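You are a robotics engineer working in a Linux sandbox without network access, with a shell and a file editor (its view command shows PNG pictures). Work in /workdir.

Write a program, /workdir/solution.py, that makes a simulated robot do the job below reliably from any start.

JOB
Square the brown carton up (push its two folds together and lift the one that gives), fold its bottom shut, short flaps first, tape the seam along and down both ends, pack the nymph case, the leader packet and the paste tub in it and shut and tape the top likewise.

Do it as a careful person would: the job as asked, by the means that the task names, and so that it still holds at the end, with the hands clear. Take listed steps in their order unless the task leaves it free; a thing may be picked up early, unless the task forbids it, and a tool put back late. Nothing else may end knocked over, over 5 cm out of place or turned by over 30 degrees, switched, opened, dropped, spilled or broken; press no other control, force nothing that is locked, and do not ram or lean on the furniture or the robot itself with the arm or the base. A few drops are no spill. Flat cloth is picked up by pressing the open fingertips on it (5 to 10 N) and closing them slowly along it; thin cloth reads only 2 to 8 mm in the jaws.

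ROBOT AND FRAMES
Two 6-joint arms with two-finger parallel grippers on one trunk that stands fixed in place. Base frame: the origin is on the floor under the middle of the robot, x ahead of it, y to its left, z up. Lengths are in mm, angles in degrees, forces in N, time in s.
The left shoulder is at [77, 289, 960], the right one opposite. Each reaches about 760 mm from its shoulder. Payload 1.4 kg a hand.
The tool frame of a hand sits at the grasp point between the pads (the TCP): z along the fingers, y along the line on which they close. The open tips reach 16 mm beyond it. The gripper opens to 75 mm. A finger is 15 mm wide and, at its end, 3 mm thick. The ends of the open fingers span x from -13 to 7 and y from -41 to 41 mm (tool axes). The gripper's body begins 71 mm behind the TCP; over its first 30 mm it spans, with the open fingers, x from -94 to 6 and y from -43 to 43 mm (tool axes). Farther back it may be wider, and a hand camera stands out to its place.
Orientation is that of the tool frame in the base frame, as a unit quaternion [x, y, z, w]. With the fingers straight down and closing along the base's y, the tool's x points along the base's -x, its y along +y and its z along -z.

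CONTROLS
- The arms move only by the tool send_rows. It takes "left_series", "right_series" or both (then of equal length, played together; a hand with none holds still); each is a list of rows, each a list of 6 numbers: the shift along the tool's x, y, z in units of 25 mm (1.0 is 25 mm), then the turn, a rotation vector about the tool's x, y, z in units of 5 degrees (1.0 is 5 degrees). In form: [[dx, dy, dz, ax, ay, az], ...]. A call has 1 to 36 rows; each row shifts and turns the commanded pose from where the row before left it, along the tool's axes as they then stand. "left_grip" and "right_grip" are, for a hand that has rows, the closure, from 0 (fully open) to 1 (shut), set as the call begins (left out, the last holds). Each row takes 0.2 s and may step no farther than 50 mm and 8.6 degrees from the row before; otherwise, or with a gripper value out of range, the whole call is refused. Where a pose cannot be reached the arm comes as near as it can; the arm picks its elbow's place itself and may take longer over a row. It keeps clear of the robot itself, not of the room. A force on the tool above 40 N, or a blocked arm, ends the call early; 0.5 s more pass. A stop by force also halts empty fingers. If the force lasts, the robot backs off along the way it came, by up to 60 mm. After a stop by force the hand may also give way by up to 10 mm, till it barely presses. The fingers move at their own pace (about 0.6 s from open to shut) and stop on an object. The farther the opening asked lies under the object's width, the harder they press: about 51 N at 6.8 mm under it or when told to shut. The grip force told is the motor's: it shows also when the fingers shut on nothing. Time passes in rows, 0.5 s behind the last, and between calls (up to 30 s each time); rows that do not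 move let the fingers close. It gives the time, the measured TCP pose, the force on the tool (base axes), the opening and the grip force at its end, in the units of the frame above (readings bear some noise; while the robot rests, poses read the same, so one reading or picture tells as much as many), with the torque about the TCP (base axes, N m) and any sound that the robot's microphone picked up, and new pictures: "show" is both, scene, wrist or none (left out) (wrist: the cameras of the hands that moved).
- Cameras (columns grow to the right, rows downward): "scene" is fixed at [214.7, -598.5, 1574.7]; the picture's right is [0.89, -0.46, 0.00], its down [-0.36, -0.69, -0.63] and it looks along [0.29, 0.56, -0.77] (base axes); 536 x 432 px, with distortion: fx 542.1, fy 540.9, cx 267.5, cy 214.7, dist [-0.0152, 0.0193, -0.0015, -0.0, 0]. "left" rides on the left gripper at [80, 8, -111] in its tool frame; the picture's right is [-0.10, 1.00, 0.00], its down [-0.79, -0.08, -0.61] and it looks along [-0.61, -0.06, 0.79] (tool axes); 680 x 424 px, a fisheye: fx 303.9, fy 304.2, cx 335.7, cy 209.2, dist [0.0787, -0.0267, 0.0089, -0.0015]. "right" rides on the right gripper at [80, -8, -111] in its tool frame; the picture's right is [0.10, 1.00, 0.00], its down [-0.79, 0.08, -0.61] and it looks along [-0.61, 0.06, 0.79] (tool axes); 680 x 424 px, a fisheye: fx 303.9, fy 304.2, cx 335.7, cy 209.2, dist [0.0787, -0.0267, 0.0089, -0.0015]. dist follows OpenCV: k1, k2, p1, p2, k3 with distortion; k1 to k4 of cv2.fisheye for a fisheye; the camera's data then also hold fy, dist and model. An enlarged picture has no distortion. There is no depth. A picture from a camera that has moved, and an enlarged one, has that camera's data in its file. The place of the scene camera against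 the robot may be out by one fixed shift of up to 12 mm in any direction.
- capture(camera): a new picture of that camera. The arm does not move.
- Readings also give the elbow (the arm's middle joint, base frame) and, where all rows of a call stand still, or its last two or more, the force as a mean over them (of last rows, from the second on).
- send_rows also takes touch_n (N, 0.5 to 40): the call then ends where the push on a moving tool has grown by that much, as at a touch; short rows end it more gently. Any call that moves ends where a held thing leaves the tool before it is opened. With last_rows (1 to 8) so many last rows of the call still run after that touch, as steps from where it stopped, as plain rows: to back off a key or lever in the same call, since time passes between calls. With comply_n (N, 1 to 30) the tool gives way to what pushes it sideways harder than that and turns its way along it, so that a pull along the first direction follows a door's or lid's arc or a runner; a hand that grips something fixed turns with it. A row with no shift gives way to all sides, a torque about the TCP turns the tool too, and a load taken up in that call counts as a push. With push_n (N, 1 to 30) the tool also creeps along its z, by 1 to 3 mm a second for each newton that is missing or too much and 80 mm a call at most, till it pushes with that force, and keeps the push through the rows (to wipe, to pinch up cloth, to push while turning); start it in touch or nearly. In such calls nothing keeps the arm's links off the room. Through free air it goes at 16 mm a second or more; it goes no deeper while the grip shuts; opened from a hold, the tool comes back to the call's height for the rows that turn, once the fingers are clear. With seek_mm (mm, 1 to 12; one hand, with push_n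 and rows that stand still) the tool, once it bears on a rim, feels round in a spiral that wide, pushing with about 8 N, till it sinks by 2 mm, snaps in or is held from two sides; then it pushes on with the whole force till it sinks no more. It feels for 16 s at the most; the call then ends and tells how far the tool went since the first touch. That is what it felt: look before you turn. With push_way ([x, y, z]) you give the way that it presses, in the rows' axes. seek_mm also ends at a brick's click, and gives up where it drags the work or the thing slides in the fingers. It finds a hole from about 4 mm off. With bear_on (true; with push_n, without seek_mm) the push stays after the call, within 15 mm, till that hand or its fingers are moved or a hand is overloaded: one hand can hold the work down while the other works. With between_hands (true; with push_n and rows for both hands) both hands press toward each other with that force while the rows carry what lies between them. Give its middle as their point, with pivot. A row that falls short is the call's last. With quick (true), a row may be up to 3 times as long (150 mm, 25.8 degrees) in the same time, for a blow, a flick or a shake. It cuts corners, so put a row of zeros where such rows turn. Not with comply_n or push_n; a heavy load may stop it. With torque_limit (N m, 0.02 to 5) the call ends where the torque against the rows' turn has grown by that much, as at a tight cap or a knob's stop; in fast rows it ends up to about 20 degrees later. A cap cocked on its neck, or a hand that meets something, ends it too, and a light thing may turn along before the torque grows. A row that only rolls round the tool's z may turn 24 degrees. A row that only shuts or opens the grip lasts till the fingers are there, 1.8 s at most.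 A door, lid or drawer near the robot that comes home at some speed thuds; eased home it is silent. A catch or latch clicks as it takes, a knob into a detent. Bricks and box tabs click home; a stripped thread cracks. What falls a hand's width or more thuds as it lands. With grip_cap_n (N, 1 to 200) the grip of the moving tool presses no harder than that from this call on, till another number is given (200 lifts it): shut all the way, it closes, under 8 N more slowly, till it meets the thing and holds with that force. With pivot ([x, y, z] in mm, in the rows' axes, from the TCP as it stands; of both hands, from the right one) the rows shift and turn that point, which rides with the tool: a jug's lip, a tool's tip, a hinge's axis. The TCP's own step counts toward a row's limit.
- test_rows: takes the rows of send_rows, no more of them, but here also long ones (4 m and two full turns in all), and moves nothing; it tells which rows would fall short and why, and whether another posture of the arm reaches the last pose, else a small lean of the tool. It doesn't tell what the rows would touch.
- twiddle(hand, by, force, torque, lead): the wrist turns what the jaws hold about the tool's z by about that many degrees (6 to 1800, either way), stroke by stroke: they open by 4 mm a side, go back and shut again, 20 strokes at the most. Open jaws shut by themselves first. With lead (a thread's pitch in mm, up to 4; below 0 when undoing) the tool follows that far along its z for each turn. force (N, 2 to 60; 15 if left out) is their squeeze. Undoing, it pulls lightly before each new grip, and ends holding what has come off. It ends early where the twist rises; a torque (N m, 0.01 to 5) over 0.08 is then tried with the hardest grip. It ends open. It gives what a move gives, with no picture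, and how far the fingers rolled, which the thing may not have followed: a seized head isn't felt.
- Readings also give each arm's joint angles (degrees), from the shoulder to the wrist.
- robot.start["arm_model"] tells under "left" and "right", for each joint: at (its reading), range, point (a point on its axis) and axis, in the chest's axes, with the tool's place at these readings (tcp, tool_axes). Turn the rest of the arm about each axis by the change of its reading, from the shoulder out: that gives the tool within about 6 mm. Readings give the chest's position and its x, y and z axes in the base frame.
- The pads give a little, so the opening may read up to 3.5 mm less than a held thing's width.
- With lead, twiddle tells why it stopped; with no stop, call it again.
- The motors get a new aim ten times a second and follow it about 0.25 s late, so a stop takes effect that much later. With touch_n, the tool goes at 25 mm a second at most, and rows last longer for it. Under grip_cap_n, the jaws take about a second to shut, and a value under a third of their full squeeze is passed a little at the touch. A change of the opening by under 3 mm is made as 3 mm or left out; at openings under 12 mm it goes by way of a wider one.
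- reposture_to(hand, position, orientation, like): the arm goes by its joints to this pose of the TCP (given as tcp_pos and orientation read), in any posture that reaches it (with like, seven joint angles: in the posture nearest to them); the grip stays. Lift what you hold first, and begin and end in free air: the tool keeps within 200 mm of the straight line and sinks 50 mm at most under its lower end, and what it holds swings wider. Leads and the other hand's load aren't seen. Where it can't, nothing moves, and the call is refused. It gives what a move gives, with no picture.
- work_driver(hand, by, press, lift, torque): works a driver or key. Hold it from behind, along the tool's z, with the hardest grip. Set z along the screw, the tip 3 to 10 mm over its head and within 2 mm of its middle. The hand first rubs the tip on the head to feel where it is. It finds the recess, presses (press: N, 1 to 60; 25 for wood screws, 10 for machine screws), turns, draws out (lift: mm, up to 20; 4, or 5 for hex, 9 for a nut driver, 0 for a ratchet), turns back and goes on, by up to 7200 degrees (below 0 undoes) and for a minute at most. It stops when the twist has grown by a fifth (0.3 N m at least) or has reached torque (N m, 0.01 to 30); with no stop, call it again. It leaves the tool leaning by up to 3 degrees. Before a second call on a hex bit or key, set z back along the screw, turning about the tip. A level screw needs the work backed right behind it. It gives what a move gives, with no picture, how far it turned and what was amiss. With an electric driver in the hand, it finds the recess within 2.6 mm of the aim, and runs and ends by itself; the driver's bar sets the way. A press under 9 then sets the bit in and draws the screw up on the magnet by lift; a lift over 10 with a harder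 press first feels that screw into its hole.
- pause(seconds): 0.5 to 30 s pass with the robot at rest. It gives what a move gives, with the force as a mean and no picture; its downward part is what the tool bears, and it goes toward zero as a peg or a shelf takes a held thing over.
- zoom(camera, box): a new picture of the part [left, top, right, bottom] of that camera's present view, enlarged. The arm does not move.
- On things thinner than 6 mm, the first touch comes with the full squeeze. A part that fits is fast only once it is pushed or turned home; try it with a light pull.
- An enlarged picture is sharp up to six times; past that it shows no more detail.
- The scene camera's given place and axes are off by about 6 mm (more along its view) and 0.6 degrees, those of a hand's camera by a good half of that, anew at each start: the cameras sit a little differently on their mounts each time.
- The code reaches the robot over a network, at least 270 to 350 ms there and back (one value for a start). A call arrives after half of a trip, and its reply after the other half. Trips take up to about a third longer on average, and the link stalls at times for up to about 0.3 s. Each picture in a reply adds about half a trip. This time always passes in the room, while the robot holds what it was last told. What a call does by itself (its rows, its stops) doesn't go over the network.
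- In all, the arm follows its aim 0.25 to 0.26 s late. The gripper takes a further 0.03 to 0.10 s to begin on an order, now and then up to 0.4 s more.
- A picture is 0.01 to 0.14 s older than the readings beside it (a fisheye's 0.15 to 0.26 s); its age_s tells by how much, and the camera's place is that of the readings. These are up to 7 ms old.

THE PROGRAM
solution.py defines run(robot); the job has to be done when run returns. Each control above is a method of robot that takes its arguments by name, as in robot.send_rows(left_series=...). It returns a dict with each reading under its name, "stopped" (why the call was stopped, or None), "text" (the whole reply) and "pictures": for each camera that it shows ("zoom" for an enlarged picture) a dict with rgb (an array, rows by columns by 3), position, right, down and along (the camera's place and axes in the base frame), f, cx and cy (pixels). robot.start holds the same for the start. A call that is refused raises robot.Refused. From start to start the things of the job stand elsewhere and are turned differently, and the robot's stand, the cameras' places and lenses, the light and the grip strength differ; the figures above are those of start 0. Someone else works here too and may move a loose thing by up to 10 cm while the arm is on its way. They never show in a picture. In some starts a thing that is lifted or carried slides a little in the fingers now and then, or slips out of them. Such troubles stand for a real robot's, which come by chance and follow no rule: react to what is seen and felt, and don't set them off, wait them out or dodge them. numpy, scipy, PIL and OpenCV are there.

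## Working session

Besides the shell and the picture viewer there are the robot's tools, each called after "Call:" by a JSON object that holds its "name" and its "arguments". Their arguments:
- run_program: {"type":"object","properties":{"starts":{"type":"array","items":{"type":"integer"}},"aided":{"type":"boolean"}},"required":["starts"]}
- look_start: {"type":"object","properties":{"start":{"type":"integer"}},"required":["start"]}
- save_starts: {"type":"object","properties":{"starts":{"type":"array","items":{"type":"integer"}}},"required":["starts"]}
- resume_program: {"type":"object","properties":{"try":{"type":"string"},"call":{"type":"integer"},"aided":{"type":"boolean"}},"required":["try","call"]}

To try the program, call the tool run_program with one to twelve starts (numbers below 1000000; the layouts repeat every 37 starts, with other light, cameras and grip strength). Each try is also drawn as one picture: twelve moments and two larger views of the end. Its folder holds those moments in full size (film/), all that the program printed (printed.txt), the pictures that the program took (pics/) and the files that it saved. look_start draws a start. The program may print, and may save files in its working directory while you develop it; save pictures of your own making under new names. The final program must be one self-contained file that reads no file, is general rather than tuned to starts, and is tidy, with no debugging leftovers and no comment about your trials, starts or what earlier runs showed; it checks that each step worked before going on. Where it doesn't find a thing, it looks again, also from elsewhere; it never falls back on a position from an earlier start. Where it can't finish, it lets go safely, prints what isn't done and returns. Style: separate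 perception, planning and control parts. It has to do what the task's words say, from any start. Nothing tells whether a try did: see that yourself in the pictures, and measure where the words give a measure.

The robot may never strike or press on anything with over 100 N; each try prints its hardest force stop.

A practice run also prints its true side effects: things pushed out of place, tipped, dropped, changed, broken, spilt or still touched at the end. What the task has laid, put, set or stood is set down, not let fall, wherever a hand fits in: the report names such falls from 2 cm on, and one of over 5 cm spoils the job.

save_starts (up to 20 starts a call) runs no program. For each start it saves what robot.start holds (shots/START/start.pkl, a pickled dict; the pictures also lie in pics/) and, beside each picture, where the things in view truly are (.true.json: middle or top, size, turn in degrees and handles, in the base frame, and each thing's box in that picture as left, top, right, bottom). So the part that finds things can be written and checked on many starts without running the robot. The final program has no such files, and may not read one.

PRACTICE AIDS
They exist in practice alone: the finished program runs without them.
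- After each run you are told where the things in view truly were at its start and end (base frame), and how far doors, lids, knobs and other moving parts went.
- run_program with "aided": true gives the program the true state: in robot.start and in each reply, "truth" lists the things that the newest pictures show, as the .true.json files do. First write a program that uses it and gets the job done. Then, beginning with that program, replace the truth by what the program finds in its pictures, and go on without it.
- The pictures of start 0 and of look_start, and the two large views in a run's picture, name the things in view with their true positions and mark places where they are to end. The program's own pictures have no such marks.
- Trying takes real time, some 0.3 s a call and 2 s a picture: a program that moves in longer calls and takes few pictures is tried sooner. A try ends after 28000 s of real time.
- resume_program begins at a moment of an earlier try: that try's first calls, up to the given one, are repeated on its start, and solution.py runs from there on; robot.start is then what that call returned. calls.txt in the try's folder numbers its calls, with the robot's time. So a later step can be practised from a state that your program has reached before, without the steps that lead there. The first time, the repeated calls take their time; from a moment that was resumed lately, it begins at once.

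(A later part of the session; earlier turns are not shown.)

View /workdir/view/a.png

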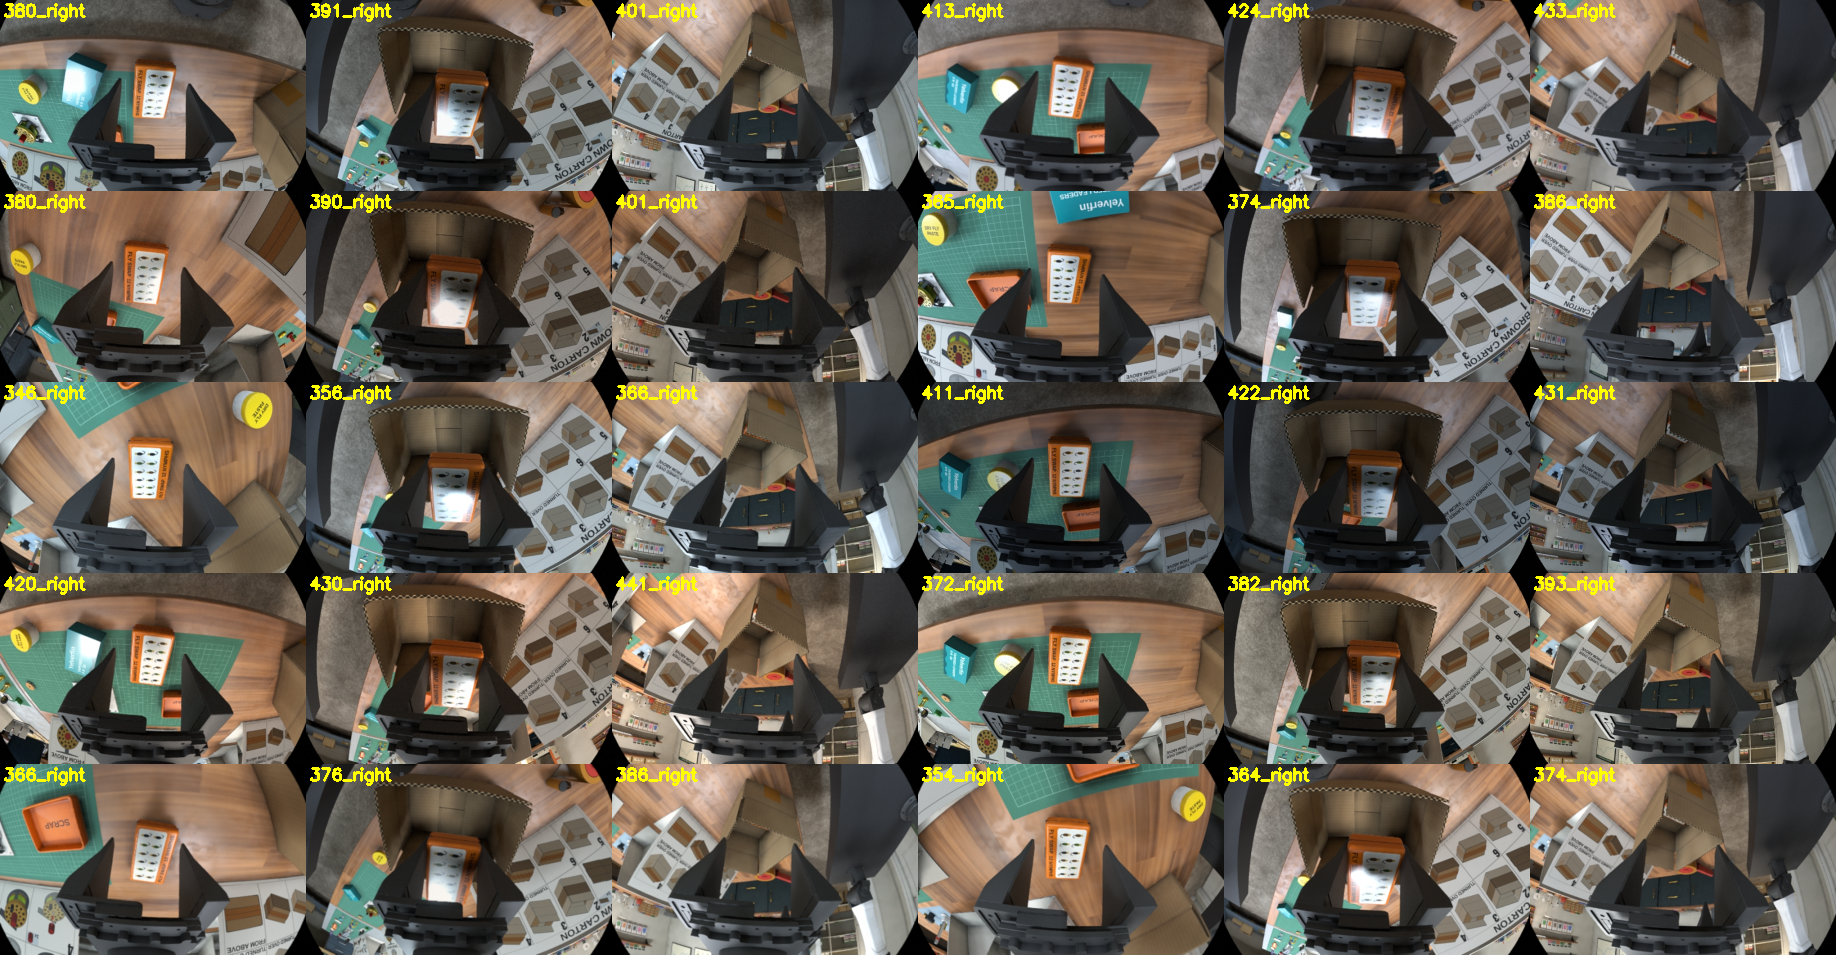

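View /workdir/view/b.png

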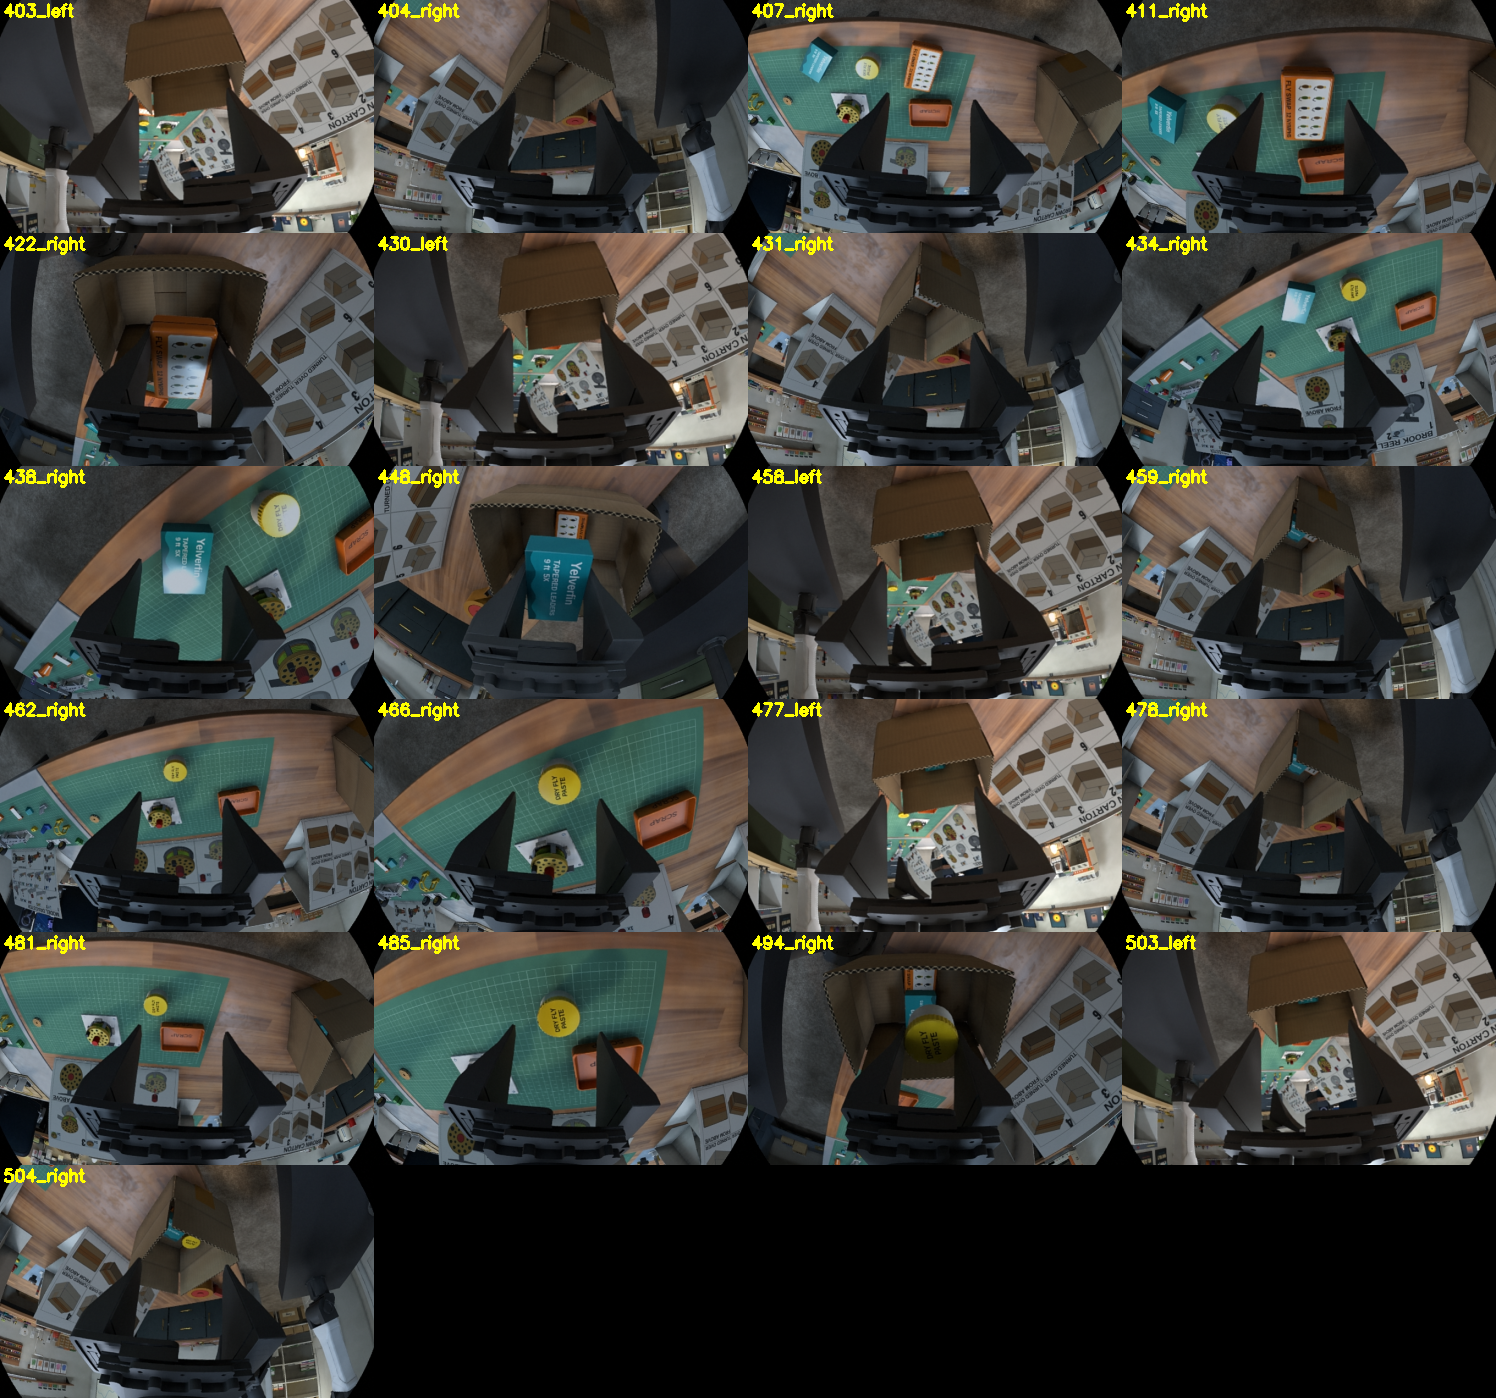

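Call:
{"name": "run_program", "arguments": {"starts": [397,398,399,400,401,402,403,404,405,406,407,408]}}

```text
start 397: the program ran to its end; ended at 1199 s after 529 calls; force stops 0; side effects: none; picture: runs/108_start397/film.png
truly, at the start (base frame, mm): brown carton middle [392.0, 78.0, 732.0], turned -84.0 degrees; nymph case middle [601.0, -276.0, 743.0], turned -4.0 degrees; brown carton inside top [353.0, 74.0, 803.0], turned -84.0 degrees; leader packet middle [323.0, -280.0, 744.0], turned 175.0 degrees; paste tub middle [276.0, -178.0, 746.0], turned 169.0 degrees; brown carton left bottom flap middle [312.0, 99.0, 738.0], turned to 0.0 degrees (shut 90.0, open 0.0); brown carton front bottom flap middle [312.0, 69.0, 732.0], turned to 0.0 degrees (shut 90.0, open 0.0); brown carton left wall middle [389.0, 108.0, 738.0], turned to 2.0 degrees (shut 90.0, open 0.0); brown carton back bottom flap middle [327.0, -70.0, 741.0], turned to 0.0 degrees (shut 90.0, open 0.0); brown carton back wall middle [408.0, -61.0, 741.0], turned to 178.0 degrees (shut 90.0, open 0.0); brown carton left top flap middle [466.0, 117.0, 738.0], turned to 0.0 degrees (shut 90.0, open 0.0); brown carton front top flap middle [473.0, 87.0, 732.0], turned to 0.0 degrees (shut 90.0, open 0.0); brown carton back top flap middle [489.0, -52.0, 741.0], turned to 0.0 degrees (shut 90.0, open 0.0); scrap tray middle [460.0, -405.0, 741.0], turned -87.0 degrees; carton leaflet middle [691.0, 38.0, 863.0], turned -90.0 degrees
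truly, at the end (base frame, mm): brown carton middle [336.0, 88.0, 777.0], turned 35.0 degrees; red tape gun middle [423.0, 390.0, 759.0], turned -4.0 degrees; scrap tray middle [460.0, -405.0, 741.0], turned -87.0 degrees; spool nut middle [460.0, -605.0, 775.0], turned -90.0 degrees; brown carton front top flap middle [357.0, 58.0, 823.0], turned to 90.4 degrees (shut 90.0, open 0.0); reel spool middle [460.0, -605.0, 759.0], turned -130.0 degrees; brown carton right top flap middle [434.0, 68.0, 818.0], turned to 91.1 degrees (shut 90.0, open 0.0); reel frame middle [466.0, -605.0, 754.0], turned -90.0 degrees; brown carton right wall middle [463.0, 89.0, 777.0], turned to 87.6 degrees (shut 90.0, open 0.0); brown carton left top flap middle [325.0, -7.0, 816.0], turned to 94.5 degrees (shut 90.0, open 0.0); brown carton left wall middle [297.0, -28.0, 777.0], turned to 87.6 degrees (shut 90.0, open 0.0); brown carton front bottom flap middle [357.0, 58.0, 732.0], turned to 90.0 degrees (shut 90.0, open 0.0); brown carton back top flap middle [403.0, 3.0, 823.0], turned to 90.4 degrees (shut 90.0, open 0.0)
truly, parts that move: brown carton left bottom flap turns from 90 (shut) to 0 (open) degrees: 0 at the start, 0 to 155.4 on the way, 91.3 at the end; brown carton front bottom flap turns from 90 (shut) to 0 (open) degrees: 0 at the start, -4.3 to 90.4 on the way, 90 at the end; brown carton left wall turns from 90 (shut) to 0 (open) degrees: 2 at the start, 2 to 135 on the way, 87.6 at the end; brown carton back bottom flap turns from 90 (shut) to 0 (open) degrees: 0 at the start, -15.7 to 90.4 on the way, 90 at the end; brown carton back wall turns from 90 (shut) to 0 (open) degrees: 178 at the start, 45 to 178 on the way, 92.4 at the end; brown carton left top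 flap turns from 90 (shut) to 0 (open) degrees: 0 at the start, 0 to 155.9 on the way, 94.5 at the end; brown carton front top flap turns from 90 (shut) to 0 (open) degrees: 0 at the start, -12.8 to 90.5 on the way, 90.4 at the end; brown carton back top flap turns from 90 (shut) to 0 (open) degrees: 0 at the start, -12.8 to 90.4 on the way, 90.4 at the end
The carton is packed, shut and taped at both ends.

start 398: the program ran to its end; ended at 1294 s after 548 calls; force stops 0; side effects: none; picture: runs/108_start398/film.png
truly, at the start (base frame, mm): nymph case middle [614.0, -108.0, 743.0], turned 177.0 degrees; brown carton inside top [367.0, 273.0, 803.0], turned -98.0 degrees; leader packet middle [477.0, -77.0, 744.0], turned -111.0 degrees; paste tub middle [321.0, -198.0, 746.0], turned 85.0 degrees; spool nut middle [460.0, -505.0, 775.0], turned -90.0 degrees; brown carton left bottom flap middle [333.0, 308.0, 738.0], turned to 0.0 degrees (shut 90.0, open 0.0); reel spool middle [460.0, -505.0, 759.0], turned -130.0 degrees; brown carton front bottom flap middle [326.0, 279.0, 732.0], turned to 0.0 degrees (shut 90.0, open 0.0); brown carton left wall middle [410.0, 298.0, 738.0], turned to 2.0 degrees (shut 90.0, open 0.0); reel frame middle [466.0, -505.0, 754.0], turned -90.0 degrees; scrap tray middle [460.0, -305.0, 741.0], turned -87.0 degrees; brown carton back bottom flap middle [307.0, 140.0, 741.0], turned to 0.0 degrees (shut 90.0, open 0.0); brown carton left top flap middle [487.0, 288.0, 738.0], turned to 0.0 degrees (shut 90.0, open 0.0); brown carton front top flap middle [487.0, 257.0, 732.0], turned to 0.0 degrees (shut 90.0, open 0.0); brown carton back wall middle [388.0, 129.0, 741.0], turned to 178.0 degrees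 (shut 90.0, open 0.0); brown carton right bottom flap middle [307.0, 110.0, 734.0], turned to -0.0 degrees (shut 90.0, open 0.0)
truly, at the end (base frame, mm): brown carton middle [337.0, 91.0, 777.0], turned 39.0 degrees; spool nut middle [460.0, -505.0, 775.0], turned -90.0 degrees; reel spool middle [460.0, -505.0, 759.0], turned -130.0 degrees; scrap tray middle [460.0, -305.0, 741.0], turned -87.0 degrees; red tape gun middle [456.0, 511.0, 759.0], turned 9.0 degrees; reel frame middle [466.0, -505.0, 754.0], turned -90.0 degrees; brown carton front top flap middle [360.0, 63.0, 823.0], turned to 90.4 degrees (shut 90.0, open 0.0); brown carton right top flap middle [437.0, 77.0, 819.0], turned to 90.9 degrees (shut 90.0, open 0.0); brown carton right wall middle [464.0, 100.0, 777.0], turned to 87.7 degrees (shut 90.0, open 0.0); brown carton left top flap middle [332.0, -4.0, 817.0], turned to 93.3 degrees (shut 90.0, open 0.0); brown carton left wall middle [305.0, -27.0, 777.0], turned to 87.7 degrees (shut 90.0, open 0.0); brown carton front bottom flap middle [360.0, 63.0, 732.0], turned to 90.0 degrees (shut 90.0, open 0.0); brown carton back top flap middle [409.0, 10.0, 823.0], turned to 90.1 degrees (shut 90.0, open 0.0)
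truly, parts that move: brown carton left bottom flap turns from 90 (shut) to 0 (open) degrees: 0 at the start, 0 to 158.7 on the way, 93 at the end; brown carton front bottom flap turns from 90 (shut) to 0 (open) degrees: 0 at the start, -7.5 to 90.6 on the way, 90 at the end; brown carton left wall turns from 90 (shut) to 0 (open) degrees: 2 at the start, 2 to 135 on the way, 87.7 at the end; brown carton back bottom flap turns from 90 (shut) to 0 (open) degrees: 0 at the start, -15.1 to 90 on the way, 90 at the end; brown carton left top flap turns from 90 (shut) to 0 (open) degrees: 0 at the start, 0 to 154.3 on the way, 93.3 at the end; brown carton front top flap turns from 90 (shut) to 0 (open) degrees: 0 at the start, -9.7 to 90.4 on the way, 90.4 at the end; brown carton back wall turns from 90 (shut) to 0 (open) degrees: 178 at the start, 45 to 178 on the way, 92.3 at the end; brown carton right bottom flap turns from 90 (shut) to 0 (open) degrees: -0 at the start, -0 to 156.5 on the way, 91.7 at the end
The carton is packed, shut and taped at both ends.

start 399: the program ran to its end; ended at 1315 s after 549 calls; force stops 0; side effects: none; picture: runs/108_start399/film.png
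truly, at the start (base frame, mm): nymph case middle [619.0, -238.0, 743.0], turned 62.0 degrees; brown carton inside top [420.0, 136.0, 803.0], turned -110.0 degrees; leader packet middle [348.0, -236.0, 744.0], turned 14.0 degrees; paste tub middle [327.0, -136.0, 746.0], turned 88.0 degrees; brown carton left bottom flap middle [395.0, 177.0, 738.0], turned to 0.0 degrees (shut 90.0, open 0.0); brown carton front bottom flap middle [381.0, 150.0, 732.0], turned to 0.0 degrees (shut 90.0, open 0.0); brown carton left wall middle [468.0, 151.0, 738.0], turned to 2.0 degrees (shut 90.0, open 0.0); brown carton right wall middle [400.0, -38.0, 734.0], turned to 2.0 degrees (shut 90.0, open 0.0); brown carton back bottom flap middle [334.0, 18.0, 741.0], turned to 0.0 degrees (shut 90.0, open 0.0); brown carton right top flap middle [473.0, -64.0, 734.0], turned to -0.0 degrees (shut 90.0, open 0.0); brown carton back wall middle [410.0, -9.0, 741.0], turned to 178.0 degrees (shut 90.0, open 0.0); brown carton right bottom flap middle [327.0, -11.0, 734.0], turned to -0.0 degrees (shut 90.0, open 0.0); brown carton back top flap middle [487.0, -37.0, 741.0], turned to 0.0 degrees (shut 90.0, open 0.0); brown carton left top flap middle [540.0, 125.0, 738.0], turned to 0.0 degrees (shut 90.0, open 0.0); brown carton front top flap middle [534.0, 95.0, 732.0], turned to 0.0 degrees (shut 90.0, open 0.0); scrap tray middle [460.0, -405.0, 741.0], turned -87.0 degrees
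truly, at the end (base frame, mm): brown carton middle [342.0, 97.0, 777.0], turned 34.0 degrees; scrap tray middle [460.0, -405.0, 741.0], turned -87.0 degrees; spool nut middle [460.0, -605.0, 775.0], turned -90.0 degrees; brown carton front top flap middle [362.0, 67.0, 823.0], turned to 90.5 degrees (shut 90.0, open 0.0); reel spool middle [460.0, -605.0, 759.0], turned -130.0 degrees; brown carton right top flap middle [440.0, 75.0, 818.0], turned to 91.6 degrees (shut 90.0, open 0.0); red tape gun middle [560.0, 384.0, 759.0], turned -9.0 degrees; reel frame middle [466.0, -605.0, 754.0], turned -90.0 degrees; brown carton right wall middle [469.0, 96.0, 777.0], turned to 87.4 degrees (shut 90.0, open 0.0); brown carton left top flap middle [329.0, 3.0, 815.0], turned to 96.6 degrees (shut 90.0, open 0.0); brown carton front bottom flap middle [362.0, 67.0, 732.0], turned to 90.0 degrees (shut 90.0, open 0.0); brown carton left wall middle [300.0, -18.0, 777.0], turned to 87.4 degrees (shut 90.0, open 0.0); brown carton back top flap middle [407.0, 11.0, 823.0], turned to 90.4 degrees (shut 90.0, open 0.0)
truly, parts that move: brown carton left bottom flap turns from 90 (shut) to 0 (open) degrees: 0 at the start, 0 to 155.6 on the way, 89.7 at the end; brown carton front bottom flap turns from 90 (shut) to 0 (open) degrees: 0 at the start, -3.6 to 90.5 on the way, 90 at the end; brown carton left wall turns from 90 (shut) to 0 (open) degrees: 2 at the start, 2 to 135 on the way, 87.4 at the end; brown carton right wall turns from 90 (shut) to 0 (open) degrees: 2 at the start, 2 to 135 on the way, 87.4 at the end; brown carton back bottom flap turns from 90 (shut) to 0 (open) degrees: 0 at the start, -17.4 to 90.2 on the way, 90 at the end; brown carton right top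 flap turns from 90 (shut) to 0 (open) degrees: -0 at the start, -0 to 150.7 on the way, 91.6 at the end; brown carton back wall turns from 90 (shut) to 0 (open) degrees: 178 at the start, 45 to 178 on the way, 92.6 at the end; brown carton right bottom flap turns from 90 (shut) to 0 (open) degrees: -0 at the start, -0 to 149.4 on the way, 89.7 at the end
The carton is packed, shut and taped at both ends.

start 400: the program ran to its end; ended at 1224 s after 540 calls; force stops 0; side effects: none; picture: runs/108_start400/film.png
truly, at the start (base frame, mm): brown carton middle [408.0, 226.0, 732.0], turned -102.0 degrees; nymph case middle [622.0, -141.0, 743.0], turned 160.0 degrees; brown carton inside top [369.0, 234.0, 803.0], turned -102.0 degrees; leader packet middle [409.0, -138.0, 744.0], turned -64.0 degrees; paste tub middle [302.0, -34.0, 746.0], turned -75.0 degrees; brown carton left bottom flap middle [338.0, 271.0, 738.0], turned to 0.0 degrees (shut 90.0, open 0.0); brown carton left wall middle [414.0, 255.0, 738.0], turned to 2.0 degrees (shut 90.0, open 0.0); brown carton front bottom flap middle [328.0, 243.0, 732.0], turned to 0.0 degrees (shut 90.0, open 0.0); spool nut middle [460.0, -505.0, 775.0], turned -90.0 degrees; brown carton left top flap middle [490.0, 239.0, 738.0], turned to 0.0 degrees (shut 90.0, open 0.0); brown carton back bottom flap middle [299.0, 106.0, 741.0], turned to 0.0 degrees (shut 90.0, open 0.0); brown carton front top flap middle [487.0, 208.0, 732.0], turned to 0.0 degrees (shut 90.0, open 0.0); brown carton back wall middle [378.0, 89.0, 741.0], turned to 178.0 degrees (shut 90.0, open 0.0); reel spool middle [460.0, -505.0, 759.0], turned -130.0 degrees; scrap tray middle [460.0, -305.0, 741.0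], turned -87.0 degrees; brown carton right bottom flap middle [296.0, 76.0, 734.0], turned to -0.0 degrees (shut 90.0, open 0.0)
truly, at the end (base frame, mm): brown carton middle [334.0, 96.0, 777.0], turned 35.0 degrees; brown carton inside top [375.0, 37.0, 738.0], turned 35.0 degrees; spool nut middle [460.0, -505.0, 775.0], turned -90.0 degrees; reel spool middle [460.0, -505.0, 759.0], turned -130.0 degrees; scrap tray middle [460.0, -305.0, 741.0], turned -87.0 degrees; red tape gun middle [479.0, 472.0, 759.0], turned 3.0 degrees; reel frame middle [466.0, -505.0, 754.0], turned -90.0 degrees; brown carton front top flap middle [355.0, 67.0, 823.0], turned to 90.4 degrees (shut 90.0, open 0.0); brown carton right top flap middle [433.0, 75.0, 818.0], turned to 91.1 degrees (shut 90.0, open 0.0); brown carton right wall middle [461.0, 97.0, 777.0], turned to 87.7 degrees (shut 90.0, open 0.0); brown carton left top flap middle [322.0, 2.0, 817.0], turned to 94.0 degrees (shut 90.0, open 0.0); brown carton left wall middle [294.0, -20.0, 777.0], turned to 87.7 degrees (shut 90.0, open 0.0); brown carton front bottom flap middle [355.0, 67.0, 732.0], turned to 90.0 degrees (shut 90.0, open 0.0); brown carton back top flap middle [400.0, 11.0, 823.0], turned to 90.4 degrees (shut 90.0, open 0.0)
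truly, parts that move: brown carton left bottom flap turns from 90 (shut) to 0 (open) degrees: 0 at the start, 0 to 147.6 on the way, 89.7 at the end; brown carton left wall turns from 90 (shut) to 0 (open) degrees: 2 at the start, 2 to 135 on the way, 87.7 at the end; brown carton front bottom flap turns from 90 (shut) to 0 (open) degrees: 0 at the start, -5.3 to 90.4 on the way, 90 at the end; brown carton left top flap turns from 90 (shut) to 0 (open) degrees: 0 at the start, 0 to 155 on the way, 94 at the end; brown carton back bottom flap turns from 90 (shut) to 0 (open) degrees: 0 at the start, -19.3 to 90.1 on the way, 90 at the end; brown carton front top flap turns from 90 (shut) to 0 (open) degrees: 0 at the start, -12.3 to 90.5 on the way, 90.4 at the end; brown carton back wall turns from 90 (shut) to 0 (open) degrees: 178 at the start, 45 to 178 on the way, 92.3 at the end; brown carton right bottom flap turns from 90 (shut) to 0 (open) degrees: -0 at the start, -0 to 150 on the way, 89.7 at the end
The carton is packed, shut and taped at both ends.

start 401: the program ran to its end; ended at 1328 s after 608 calls; force stops 0; side effects: none; picture: runs/108_start401/film.png
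truly, at the start (base frame, mm): brown carton middle [471.0, 224.0, 732.0], turned -97.0 degrees; nymph case middle [737.0, -190.0, 743.0], turned -146.0 degrees; brown carton inside top [432.0, 229.0, 803.0], turned -97.0 degrees; leader packet middle [566.0, -129.0, 744.0], turned -159.0 degrees; paste tub middle [610.0, -4.0, 746.0], turned 34.0 degrees; brown carton left bottom flap middle [398.0, 263.0, 738.0], turned to 0.0 degrees (shut 90.0, open 0.0); brown carton front bottom flap middle [391.0, 234.0, 732.0], turned to 0.0 degrees (shut 90.0, open 0.0); brown carton left wall middle [475.0, 254.0, 738.0], turned to 2.0 degrees (shut 90.0, open 0.0); brown carton back bottom flap middle [374.0, 95.0, 741.0], turned to 0.0 degrees (shut 90.0, open 0.0); brown carton back wall middle [454.0, 85.0, 741.0], turned to 178.0 degrees (shut 90.0, open 0.0); spool nut middle [560.0, -505.0, 775.0], turned -90.0 degrees; brown carton right bottom flap middle [374.0, 65.0, 734.0], turned to -0.0 degrees (shut 90.0, open 0.0); brown carton left top flap middle [552.0, 245.0, 738.0], turned to 0.0 degrees (shut 90.0, open 0.0); brown carton front top flap middle [552.0, 214.0, 732.0], turned to 0.0 degrees (shut 90.0, open 0.0); reel spool middle [560.0, -505.0, 759.0], turned -130.0 degrees; brown carton right wall middle [451.0, 55.0, 734.0], turned to 2.0 degrees (shut 90.0, open 0.0)
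truly, at the end (base frame, mm): brown carton middle [409.0, 78.0, 777.0], turned 29.0 degrees; spool nut middle [560.0, -505.0, 775.0], turned -90.0 degrees; reel spool middle [560.0, -505.0, 759.0], turned -130.0 degrees; scrap tray middle [560.0, -305.0, 741.0], turned -87.0 degrees; brown carton front top flap middle [426.0, 47.0, 823.0], turned to 90.4 degrees (shut 90.0, open 0.0); reel frame middle [566.0, -505.0, 754.0], turned -90.0 degrees; brown carton left top flap middle [388.0, -15.0, 816.0], turned to 94.9 degrees (shut 90.0, open 0.0); brown carton left wall middle [357.0, -33.0, 777.0], turned to 87.4 degrees (shut 90.0, open 0.0)
truly, parts that move: brown carton left bottom flap turns from 90 (shut) to 0 (open) degrees: 0 at the start, 0 to 148 on the way, 89.7 at the end; brown carton front bottom flap turns from 90 (shut) to 0 (open) degrees: 0 at the start, -7.1 to 90.4 on the way, 90 at the end; brown carton left wall turns from 90 (shut) to 0 (open) degrees: 2 at the start, 2 to 135 on the way, 87.4 at the end; brown carton back bottom flap turns from 90 (shut) to 0 (open) degrees: 0 at the start, -14 to 90.3 on the way, 90 at the end; brown carton back wall turns from 90 (shut) to 0 (open) degrees: 178 at the start, 45 to 178 on the way, 92.6 at the end; brown carton right bottom flap turns from 90 (shut) to 0 (open) degrees: -0 at the start, -0 to 143.5 on the way, 89.7 at the end; brown carton left top flap turns from 90 (shut) to 0 (open) degrees: 0 at the start, 0 to 157 on the way, 94.9 at the end; brown carton front top flap turns from 90 (shut) to 0 (open) degrees: 0 at the start, -13 to 90.5 on the way, 90.4 at the end
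The carton is packed, shut and taped at both ends.

start 402: the program ran to its end; ended at 1593 s after 727 calls; force stops 0; side effects: none; picture: runs/108_start402/film.png
truly, at the start (base frame, mm): nymph case middle [661.0, -189.0, 743.0], turned -12.0 degrees; brown carton inside top [388.0, 268.0, 803.0], turned -105.0 degrees; leader packet middle [516.0, -173.0, 744.0], turned -162.0 degrees; paste tub middle [396.0, -75.0, 746.0], turned -129.0 degrees; spool nut middle [460.0, -505.0, 775.0], turned -90.0 degrees; reel spool middle [460.0, -505.0, 759.0], turned -130.0 degrees; reel frame middle [466.0, -505.0, 754.0], turned -90.0 degrees; scrap tray middle [460.0, -305.0, 741.0], turned -87.0 degrees; brown carton front bottom flap middle [348.0, 279.0, 732.0], turned to 0.0 degrees (shut 90.0, open 0.0); brown carton left bottom flap middle [359.0, 307.0, 738.0], turned to 0.0 degrees (shut 90.0, open 0.0); brown carton back bottom flap middle [311.0, 144.0, 741.0], turned to 0.0 degrees (shut 90.0, open 0.0); brown carton left wall middle [434.0, 286.0, 738.0], turned to 2.0 degrees (shut 90.0, open 0.0); brown carton right bottom flap middle [307.0, 114.0, 734.0], turned to -0.0 degrees (shut 90.0, open 0.0); brown carton back wall middle [389.0, 122.0, 741.0], turned to 178.0 degrees (shut 90.0, open 0.0); brown carton right wall middle [381.0, 93.0, 734.0], turned to 2.0 degrees (shut 90.0, open 0.0); brown carton left top flap middle [509.0, 266.0, 738.0], turned to 0.0 degrees (shut 90.0, open 0.0)
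truly, at the end (base frame, mm): brown carton middle [312.0, 99.0, 777.0], turned 38.0 degrees; brown carton inside top [356.0, 42.0, 738.0], turned 38.0 degrees; spool nut middle [460.0, -505.0, 775.0], turned -90.0 degrees; reel spool middle [460.0, -505.0, 759.0], turned -130.0 degrees; scrap tray middle [460.0, -305.0, 741.0], turned -87.0 degrees; red tape gun middle [484.0, 459.0, 759.0], turned -1.0 degrees; reel frame middle [466.0, -505.0, 754.0], turned -90.0 degrees; brown carton front top flap middle [334.0, 71.0, 823.0], turned to 90.5 degrees (shut 90.0, open 0.0); brown carton right top flap middle [412.0, 83.0, 818.0], turned to 91.6 degrees (shut 90.0, open 0.0); brown carton right wall middle [439.0, 106.0, 777.0], turned to 87.2 degrees (shut 90.0, open 0.0); brown carton back top flap middle [383.0, 18.0, 823.0], turned to 90.4 degrees (shut 90.0, open 0.0); brown carton front bottom flap middle [334.0, 71.0, 732.0], turned to 90.0 degrees (shut 90.0, open 0.0); brown carton left top flap middle [305.0, 5.0, 815.0], turned to 97.0 degrees (shut 90.0, open 0.0); brown carton left wall middle [278.0, -18.0, 777.0], turned to 87.2 degrees (shut 90.0, open 0.0)
truly, parts that move: brown carton front bottom flap turns from 90 (shut) to 0 (open) degrees: 0 at the start, -3.8 to 90.4 on the way, 90 at the end; brown carton left bottom flap turns from 90 (shut) to 0 (open) degrees: 0 at the start, 0 to 152.5 on the way, 89.7 at the end; brown carton back bottom flap turns from 90 (shut) to 0 (open) degrees: 0 at the start, -17.5 to 90.4 on the way, 90 at the end; brown carton left wall turns from 90 (shut) to 0 (open) degrees: 2 at the start, 2 to 135 on the way, 87.2 at the end; brown carton right bottom flap turns from 90 (shut) to 0 (open) degrees: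 -0 at the start, -0 to 150.1 on the way, 89.7 at the end; brown carton back wall turns from 90 (shut) to 0 (open) degrees: 178 at the start, 45 to 178 on the way, 92.8 at the end; brown carton right wall turns from 90 (shut) to 0 (open) degrees: 2 at the start, 2 to 135 on the way, 87.2 at the end; brown carton left top flap turns from 90 (shut) to 0 (open) degrees: 0 at the start, 0 to 160.1 on the way, 97 at the end
The carton is packed, shut and taped at both ends.

start 403: the program ran to its end; ended at 1340 s after 580 calls; force stops 0; side effects: none; picture: runs/108_start403/film.png
truly, at the start (base frame, mm): nymph case middle [676.0, -117.0, 743.0], turned 23.0 degrees; brown carton inside top [507.0, 258.0, 803.0], turned -99.0 degrees; leader packet middle [494.0, -115.0, 744.0], turned -86.0 degrees; paste tub middle [417.0, -92.0, 746.0], turned 114.0 degrees; spool nut middle [560.0, -505.0, 775.0], turned -90.0 degrees; reel spool middle [560.0, -505.0, 759.0], turned -130.0 degrees; reel frame middle [566.0, -505.0, 754.0], turned -90.0 degrees; brown carton left bottom flap middle [474.0, 293.0, 738.0], turned to 0.0 degrees (shut 90.0, open 0.0); brown carton front bottom flap middle [465.0, 264.0, 732.0], turned to 0.0 degrees (shut 90.0, open 0.0); scrap tray middle [560.0, -305.0, 741.0], turned -87.0 degrees; brown carton back bottom flap middle [444.0, 126.0, 741.0], turned to 0.0 degrees (shut 90.0, open 0.0); brown carton left wall middle [550.0, 282.0, 738.0], turned to 2.0 degrees (shut 90.0, open 0.0); brown carton right bottom flap middle [443.0, 96.0, 734.0], turned to -0.0 degrees (shut 90.0, open 0.0); brown carton back wall middle [524.0, 114.0, 741.0], turned to 178.0 degrees (shut 90.0, open 0.0); brown carton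 right wall middle [520.0, 84.0, 734.0], turned to 2.0 degrees (shut 90.0, open 0.0); brown carton left top flap middle [627.0, 270.0, 738.0], turned to 0.0 degrees (shut 90.0, open 0.0)
truly, at the end (base frame, mm): brown carton middle [406.0, 77.0, 777.0], turned 28.0 degrees; spool nut middle [560.0, -505.0, 775.0], turned -90.0 degrees; reel spool middle [560.0, -505.0, 759.0], turned -130.0 degrees; scrap tray middle [560.0, -305.0, 741.0], turned -87.0 degrees; brown carton front top flap middle [423.0, 45.0, 823.0], turned to 90.6 degrees (shut 90.0, open 0.0); reel frame middle [566.0, -505.0, 754.0], turned -90.0 degrees; brown carton left top flap middle [383.0, -16.0, 814.0], turned to 98.5 degrees (shut 90.0, open 0.0); brown carton left wall middle [352.0, -34.0, 777.0], turned to 88.0 degrees (shut 90.0, open 0.0); red tape gun middle [592.0, 485.0, 759.0], turned -10.0 degrees
truly, parts that move: brown carton left bottom flap turns from 90 (shut) to 0 (open) degrees: 0 at the start, -0.1 to 155.1 on the way, 89.7 at the end; brown carton front bottom flap turns from 90 (shut) to 0 (open) degrees: 0 at the start, -4 to 90.5 on the way, 90 at the end; brown carton back bottom flap turns from 90 (shut) to 0 (open) degrees: 0 at the start, -19.6 to 90.5 on the way, 90 at the end; brown carton left wall turns from 90 (shut) to 0 (open) degrees: 2 at the start, 2 to 135 on the way, 88 at the end; brown carton right bottom flap turns from 90 (shut) to 0 (open) degrees: -0 at the start, -0 to 152.7 on the way, 89.9 at the end; brown carton back wall turns from 90 (shut) to 0 (open) degrees: 178 at the start, 45 to 178 on the way, 92 at the end; brown carton right wall turns from 90 (shut) to 0 (open) degrees: 2 at the start, 2 to 135 on the way, 88 at the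 end; brown carton left top flap turns from 90 (shut) to 0 (open) degrees: 0 at the start, 0 to 162.3 on the way, 98.5 at the end
The carton is packed, shut and taped at both ends.

start 404: the program ran to its end; ended at 1353 s after 590 calls; force stops 0; side effects: none; picture: runs/108_start404/film.png
truly, at the start (base frame, mm): nymph case middle [733.0, -157.0, 743.0], turned -100.0 degrees; brown carton inside top [477.0, 252.0, 803.0], turned -88.0 degrees; leader packet middle [545.0, -88.0, 744.0], turned 62.0 degrees; paste tub middle [456.0, -47.0, 746.0], turned -73.0 degrees; brown carton front bottom flap middle [436.0, 250.0, 732.0], turned to 0.0 degrees (shut 90.0, open 0.0); brown carton left bottom flap middle [438.0, 280.0, 738.0], turned to 0.0 degrees (shut 90.0, open 0.0); brown carton back bottom flap middle [441.0, 110.0, 741.0], turned to 0.0 degrees (shut 90.0, open 0.0); spool nut middle [560.0, -455.0, 775.0], turned -90.0 degrees; reel spool middle [560.0, -455.0, 759.0], turned -130.0 degrees; brown carton right bottom flap middle [447.0, 80.0, 734.0], turned to -0.0 degrees (shut 90.0, open 0.0); brown carton left wall middle [516.0, 283.0, 738.0], turned to 2.0 degrees (shut 90.0, open 0.0); reel frame middle [566.0, -455.0, 754.0], turned -90.0 degrees; brown carton back wall middle [523.0, 114.0, 741.0], turned to 178.0 degrees (shut 90.0, open 0.0); brown carton right wall middle [524.0, 83.0, 734.0], turned to 2.0 degrees (shut 90.0, open 0.0); brown carton left top flap middle [593.0, 287.0, 738.0], turned to 0.0 degrees (shut 90.0, open 0.0); brown carton front top flap middle [598.0, 257.0, 732.0], turned to 0.0 degrees (shut 90.0, open 0.0)
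truly, at the end (base frame, mm): brown carton middle [421.0, 77.0, 777.0], turned 27.0 degrees; spool nut middle [560.0, -455.0, 775.0], turned -90.0 degrees; reel spool middle [560.0, -455.0, 759.0], turned -130.0 degrees; reel frame middle [566.0, -455.0, 754.0], turned -90.0 degrees; scrap tray middle [560.0, -255.0, 741.0], turned -87.0 degrees; brown carton front top flap middle [437.0, 45.0, 823.0], turned to 90.6 degrees (shut 90.0, open 0.0); brown carton left wall middle [364.0, -31.0, 777.0], turned to 87.9 degrees (shut 90.0, open 0.0); brown carton left top flap middle [395.0, -15.0, 813.0], turned to 99.2 degrees (shut 90.0, open 0.0); red tape gun middle [576.0, 524.0, 759.0], turned -11.0 degrees
truly, parts that move: brown carton front bottom flap turns from 90 (shut) to 0 (open) degrees: 0 at the start, -6.6 to 90.4 on the way, 90 at the end; brown carton left bottom flap turns from 90 (shut) to 0 (open) degrees: 0 at the start, 0 to 149.2 on the way, 89.7 at the end; brown carton back bottom flap turns from 90 (shut) to 0 (open) degrees: 0 at the start, -16.1 to 90.5 on the way, 90 at the end; brown carton right bottom flap turns from 90 (shut) to 0 (open) degrees: -0 at the start, -0 to 154.3 on the way, 90.6 at the end; brown carton left wall turns from 90 (shut) to 0 (open) degrees: 2 at the start, 2 to 135 on the way, 87.9 at the end; brown carton back wall turns from 90 (shut) to 0 (open) degrees: 178 at the start, 45 to 178 on the way, 92.1 at the end; brown carton right wall turns from 90 (shut) to 0 (open) degrees: 2 at the start, 2 to 135 on the way, 87.9 at the end; brown carton left top flap turns from 90 (shut) to 0 (open) degrees: 0 at the start, 0 to 163.2 on the way, 99.2 at the end
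The carton is packed, shut and taped at both ends.

start 405: the program ran to its end; ended at 1290 s after 562 calls; force stops 0; side effects: none; picture: runs/108_start405/film.png
truly, at the start (base frame, mm): brown carton middle [456.0, 203.0, 732.0], turned -78.0 degrees; nymph case middle [584.0, -111.0, 743.0], turned -35.0 degrees; brown carton inside top [417.0, 195.0, 803.0], turned -78.0 degrees; leader packet middle [456.0, -172.0, 744.0], turned -152.0 degrees; paste tub middle [592.0, -225.0, 746.0], turned -179.0 degrees; brown carton left bottom flap middle [374.0, 216.0, 738.0], turned to 0.0 degrees (shut 90.0, open 0.0); brown carton front bottom flap middle [376.0, 186.0, 732.0], turned to 0.0 degrees (shut 90.0, open 0.0); brown carton left wall middle [450.0, 232.0, 738.0], turned to 2.0 degrees (shut 90.0, open 0.0); brown carton back bottom flap middle [405.0, 49.0, 741.0], turned to 0.0 degrees (shut 90.0, open 0.0); brown carton left top flap middle [525.0, 248.0, 738.0], turned to 0.0 degrees (shut 90.0, open 0.0); brown carton back wall middle [484.0, 66.0, 741.0], turned to 178.0 degrees (shut 90.0, open 0.0); brown carton front top flap middle [535.0, 219.0, 732.0], turned to 0.0 degrees (shut 90.0, open 0.0); brown carton right bottom flap middle [415.0, 21.0, 734.0], turned to -0.0 degrees (shut 90.0, open 0.0); brown carton right wall middle [491.0, 36.0, 734.0], turned to 2.0 degrees (shut 90.0, open 0.0); brown carton back top flap middle [564.0, 82.0, 741.0], turned to 0.0 degrees (shut 90.0, open 0.0); spool nut middle [560.0, -555.0, 775.0], turned -90.0 degrees
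truly, at the end (base frame, mm): brown carton middle [404.0, 82.0, 777.0], turned 30.0 degrees; brown carton inside top [440.0, 20.0, 738.0], turned 30.0 degrees; scrap tray middle [560.0, -355.0, 741.0], turned -87.0 degrees; spool nut middle [560.0, -555.0, 775.0], turned -90.0 degrees; brown carton front top flap middle [422.0, 51.0, 823.0], turned to 90.3 degrees (shut 90.0, open 0.0); red tape gun middle [577.0, 428.0, 759.0], turned 13.0 degrees; reel spool middle [560.0, -555.0, 759.0], turned -130.0 degrees; brown carton left top flap middle [385.0, -11.0, 819.0], turned to 90.0 degrees (shut 90.0, open 0.0); brown carton left wall middle [355.0, -30.0, 777.0], turned to 87.2 degrees (shut 90.0, open 0.0); reel frame middle [566.0, -555.0, 754.0], turned -90.0 degrees
truly, parts that move: brown carton left bottom flap turns from 90 (shut) to 0 (open) degrees: 0 at the start, 0 to 150.5 on the way, 89.7 at the end; brown carton front bottom flap turns from 90 (shut) to 0 (open) degrees: 0 at the start, -7.4 to 90.4 on the way, 90 at the end; brown carton left wall turns from 90 (shut) to 0 (open) degrees: 2 at the start, 2 to 135 on the way, 87.2 at the end; brown carton back bottom flap turns from 90 (shut) to 0 (open) degrees: 0 at the start, -18.3 to 90.4 on the way, 90 at the end; brown carton left top flap turns from 90 (shut) to 0 (open) degrees: 0 at the start, 0 to 147.9 on the way, 90 at the end; brown carton back wall turns from 90 (shut) to 0 (open) degrees: 178 at the start, 45 to 178 on the way, 92.8 at the end; brown carton front top flap turns from 90 (shut) to 0 (open) degrees: 0 at the start, -12.2 to 90.4 on the way, 90.3 at the end; brown carton right bottom flap turns from 90 (shut) to 0 (open) degrees: -0 at the start, -0 to 145.4 on the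 way, 89.7 at the end
The carton is packed, shut and taped at both ends.

start 406: the program ran to its end; ended at 1385 s after 590 calls; force stops 0; side effects: none; picture: runs/108_start406/film.png
truly, at the start (base frame, mm): nymph case middle [711.0, -206.0, 743.0], turned -44.0 degrees; brown carton inside top [440.0, 249.0, 803.0], turned -85.0 degrees; leader packet middle [480.0, -164.0, 744.0], turned 118.0 degrees; paste tub middle [412.0, -42.0, 746.0], turned -14.0 degrees; spool nut middle [560.0, -505.0, 775.0], turned -90.0 degrees; brown carton left bottom flap middle [400.0, 276.0, 738.0], turned to 0.0 degrees (shut 90.0, open 0.0); brown carton front bottom flap middle [399.0, 246.0, 732.0], turned to 0.0 degrees (shut 90.0, open 0.0); reel spool middle [560.0, -505.0, 759.0], turned -130.0 degrees; brown carton back bottom flap middle [410.0, 106.0, 741.0], turned to 0.0 degrees (shut 90.0, open 0.0); reel frame middle [566.0, -505.0, 754.0], turned -90.0 degrees; brown carton left wall middle [477.0, 283.0, 738.0], turned to 2.0 degrees (shut 90.0, open 0.0); brown carton right bottom flap middle [417.0, 77.0, 734.0], turned to -0.0 degrees (shut 90.0, open 0.0); brown carton back wall middle [491.0, 113.0, 741.0], turned to 178.0 degrees (shut 90.0, open 0.0); scrap tray middle [560.0, -305.0, 741.0], turned -87.0 degrees; brown carton right wall middle [494.0, 83.0, 734.0], turned to 2.0 degrees (shut 90.0, open 0.0); brown carton left top flap middle [554.0, 289.0, 738.0], turned to 0.0 degrees (shut 90.0, open 0.0)
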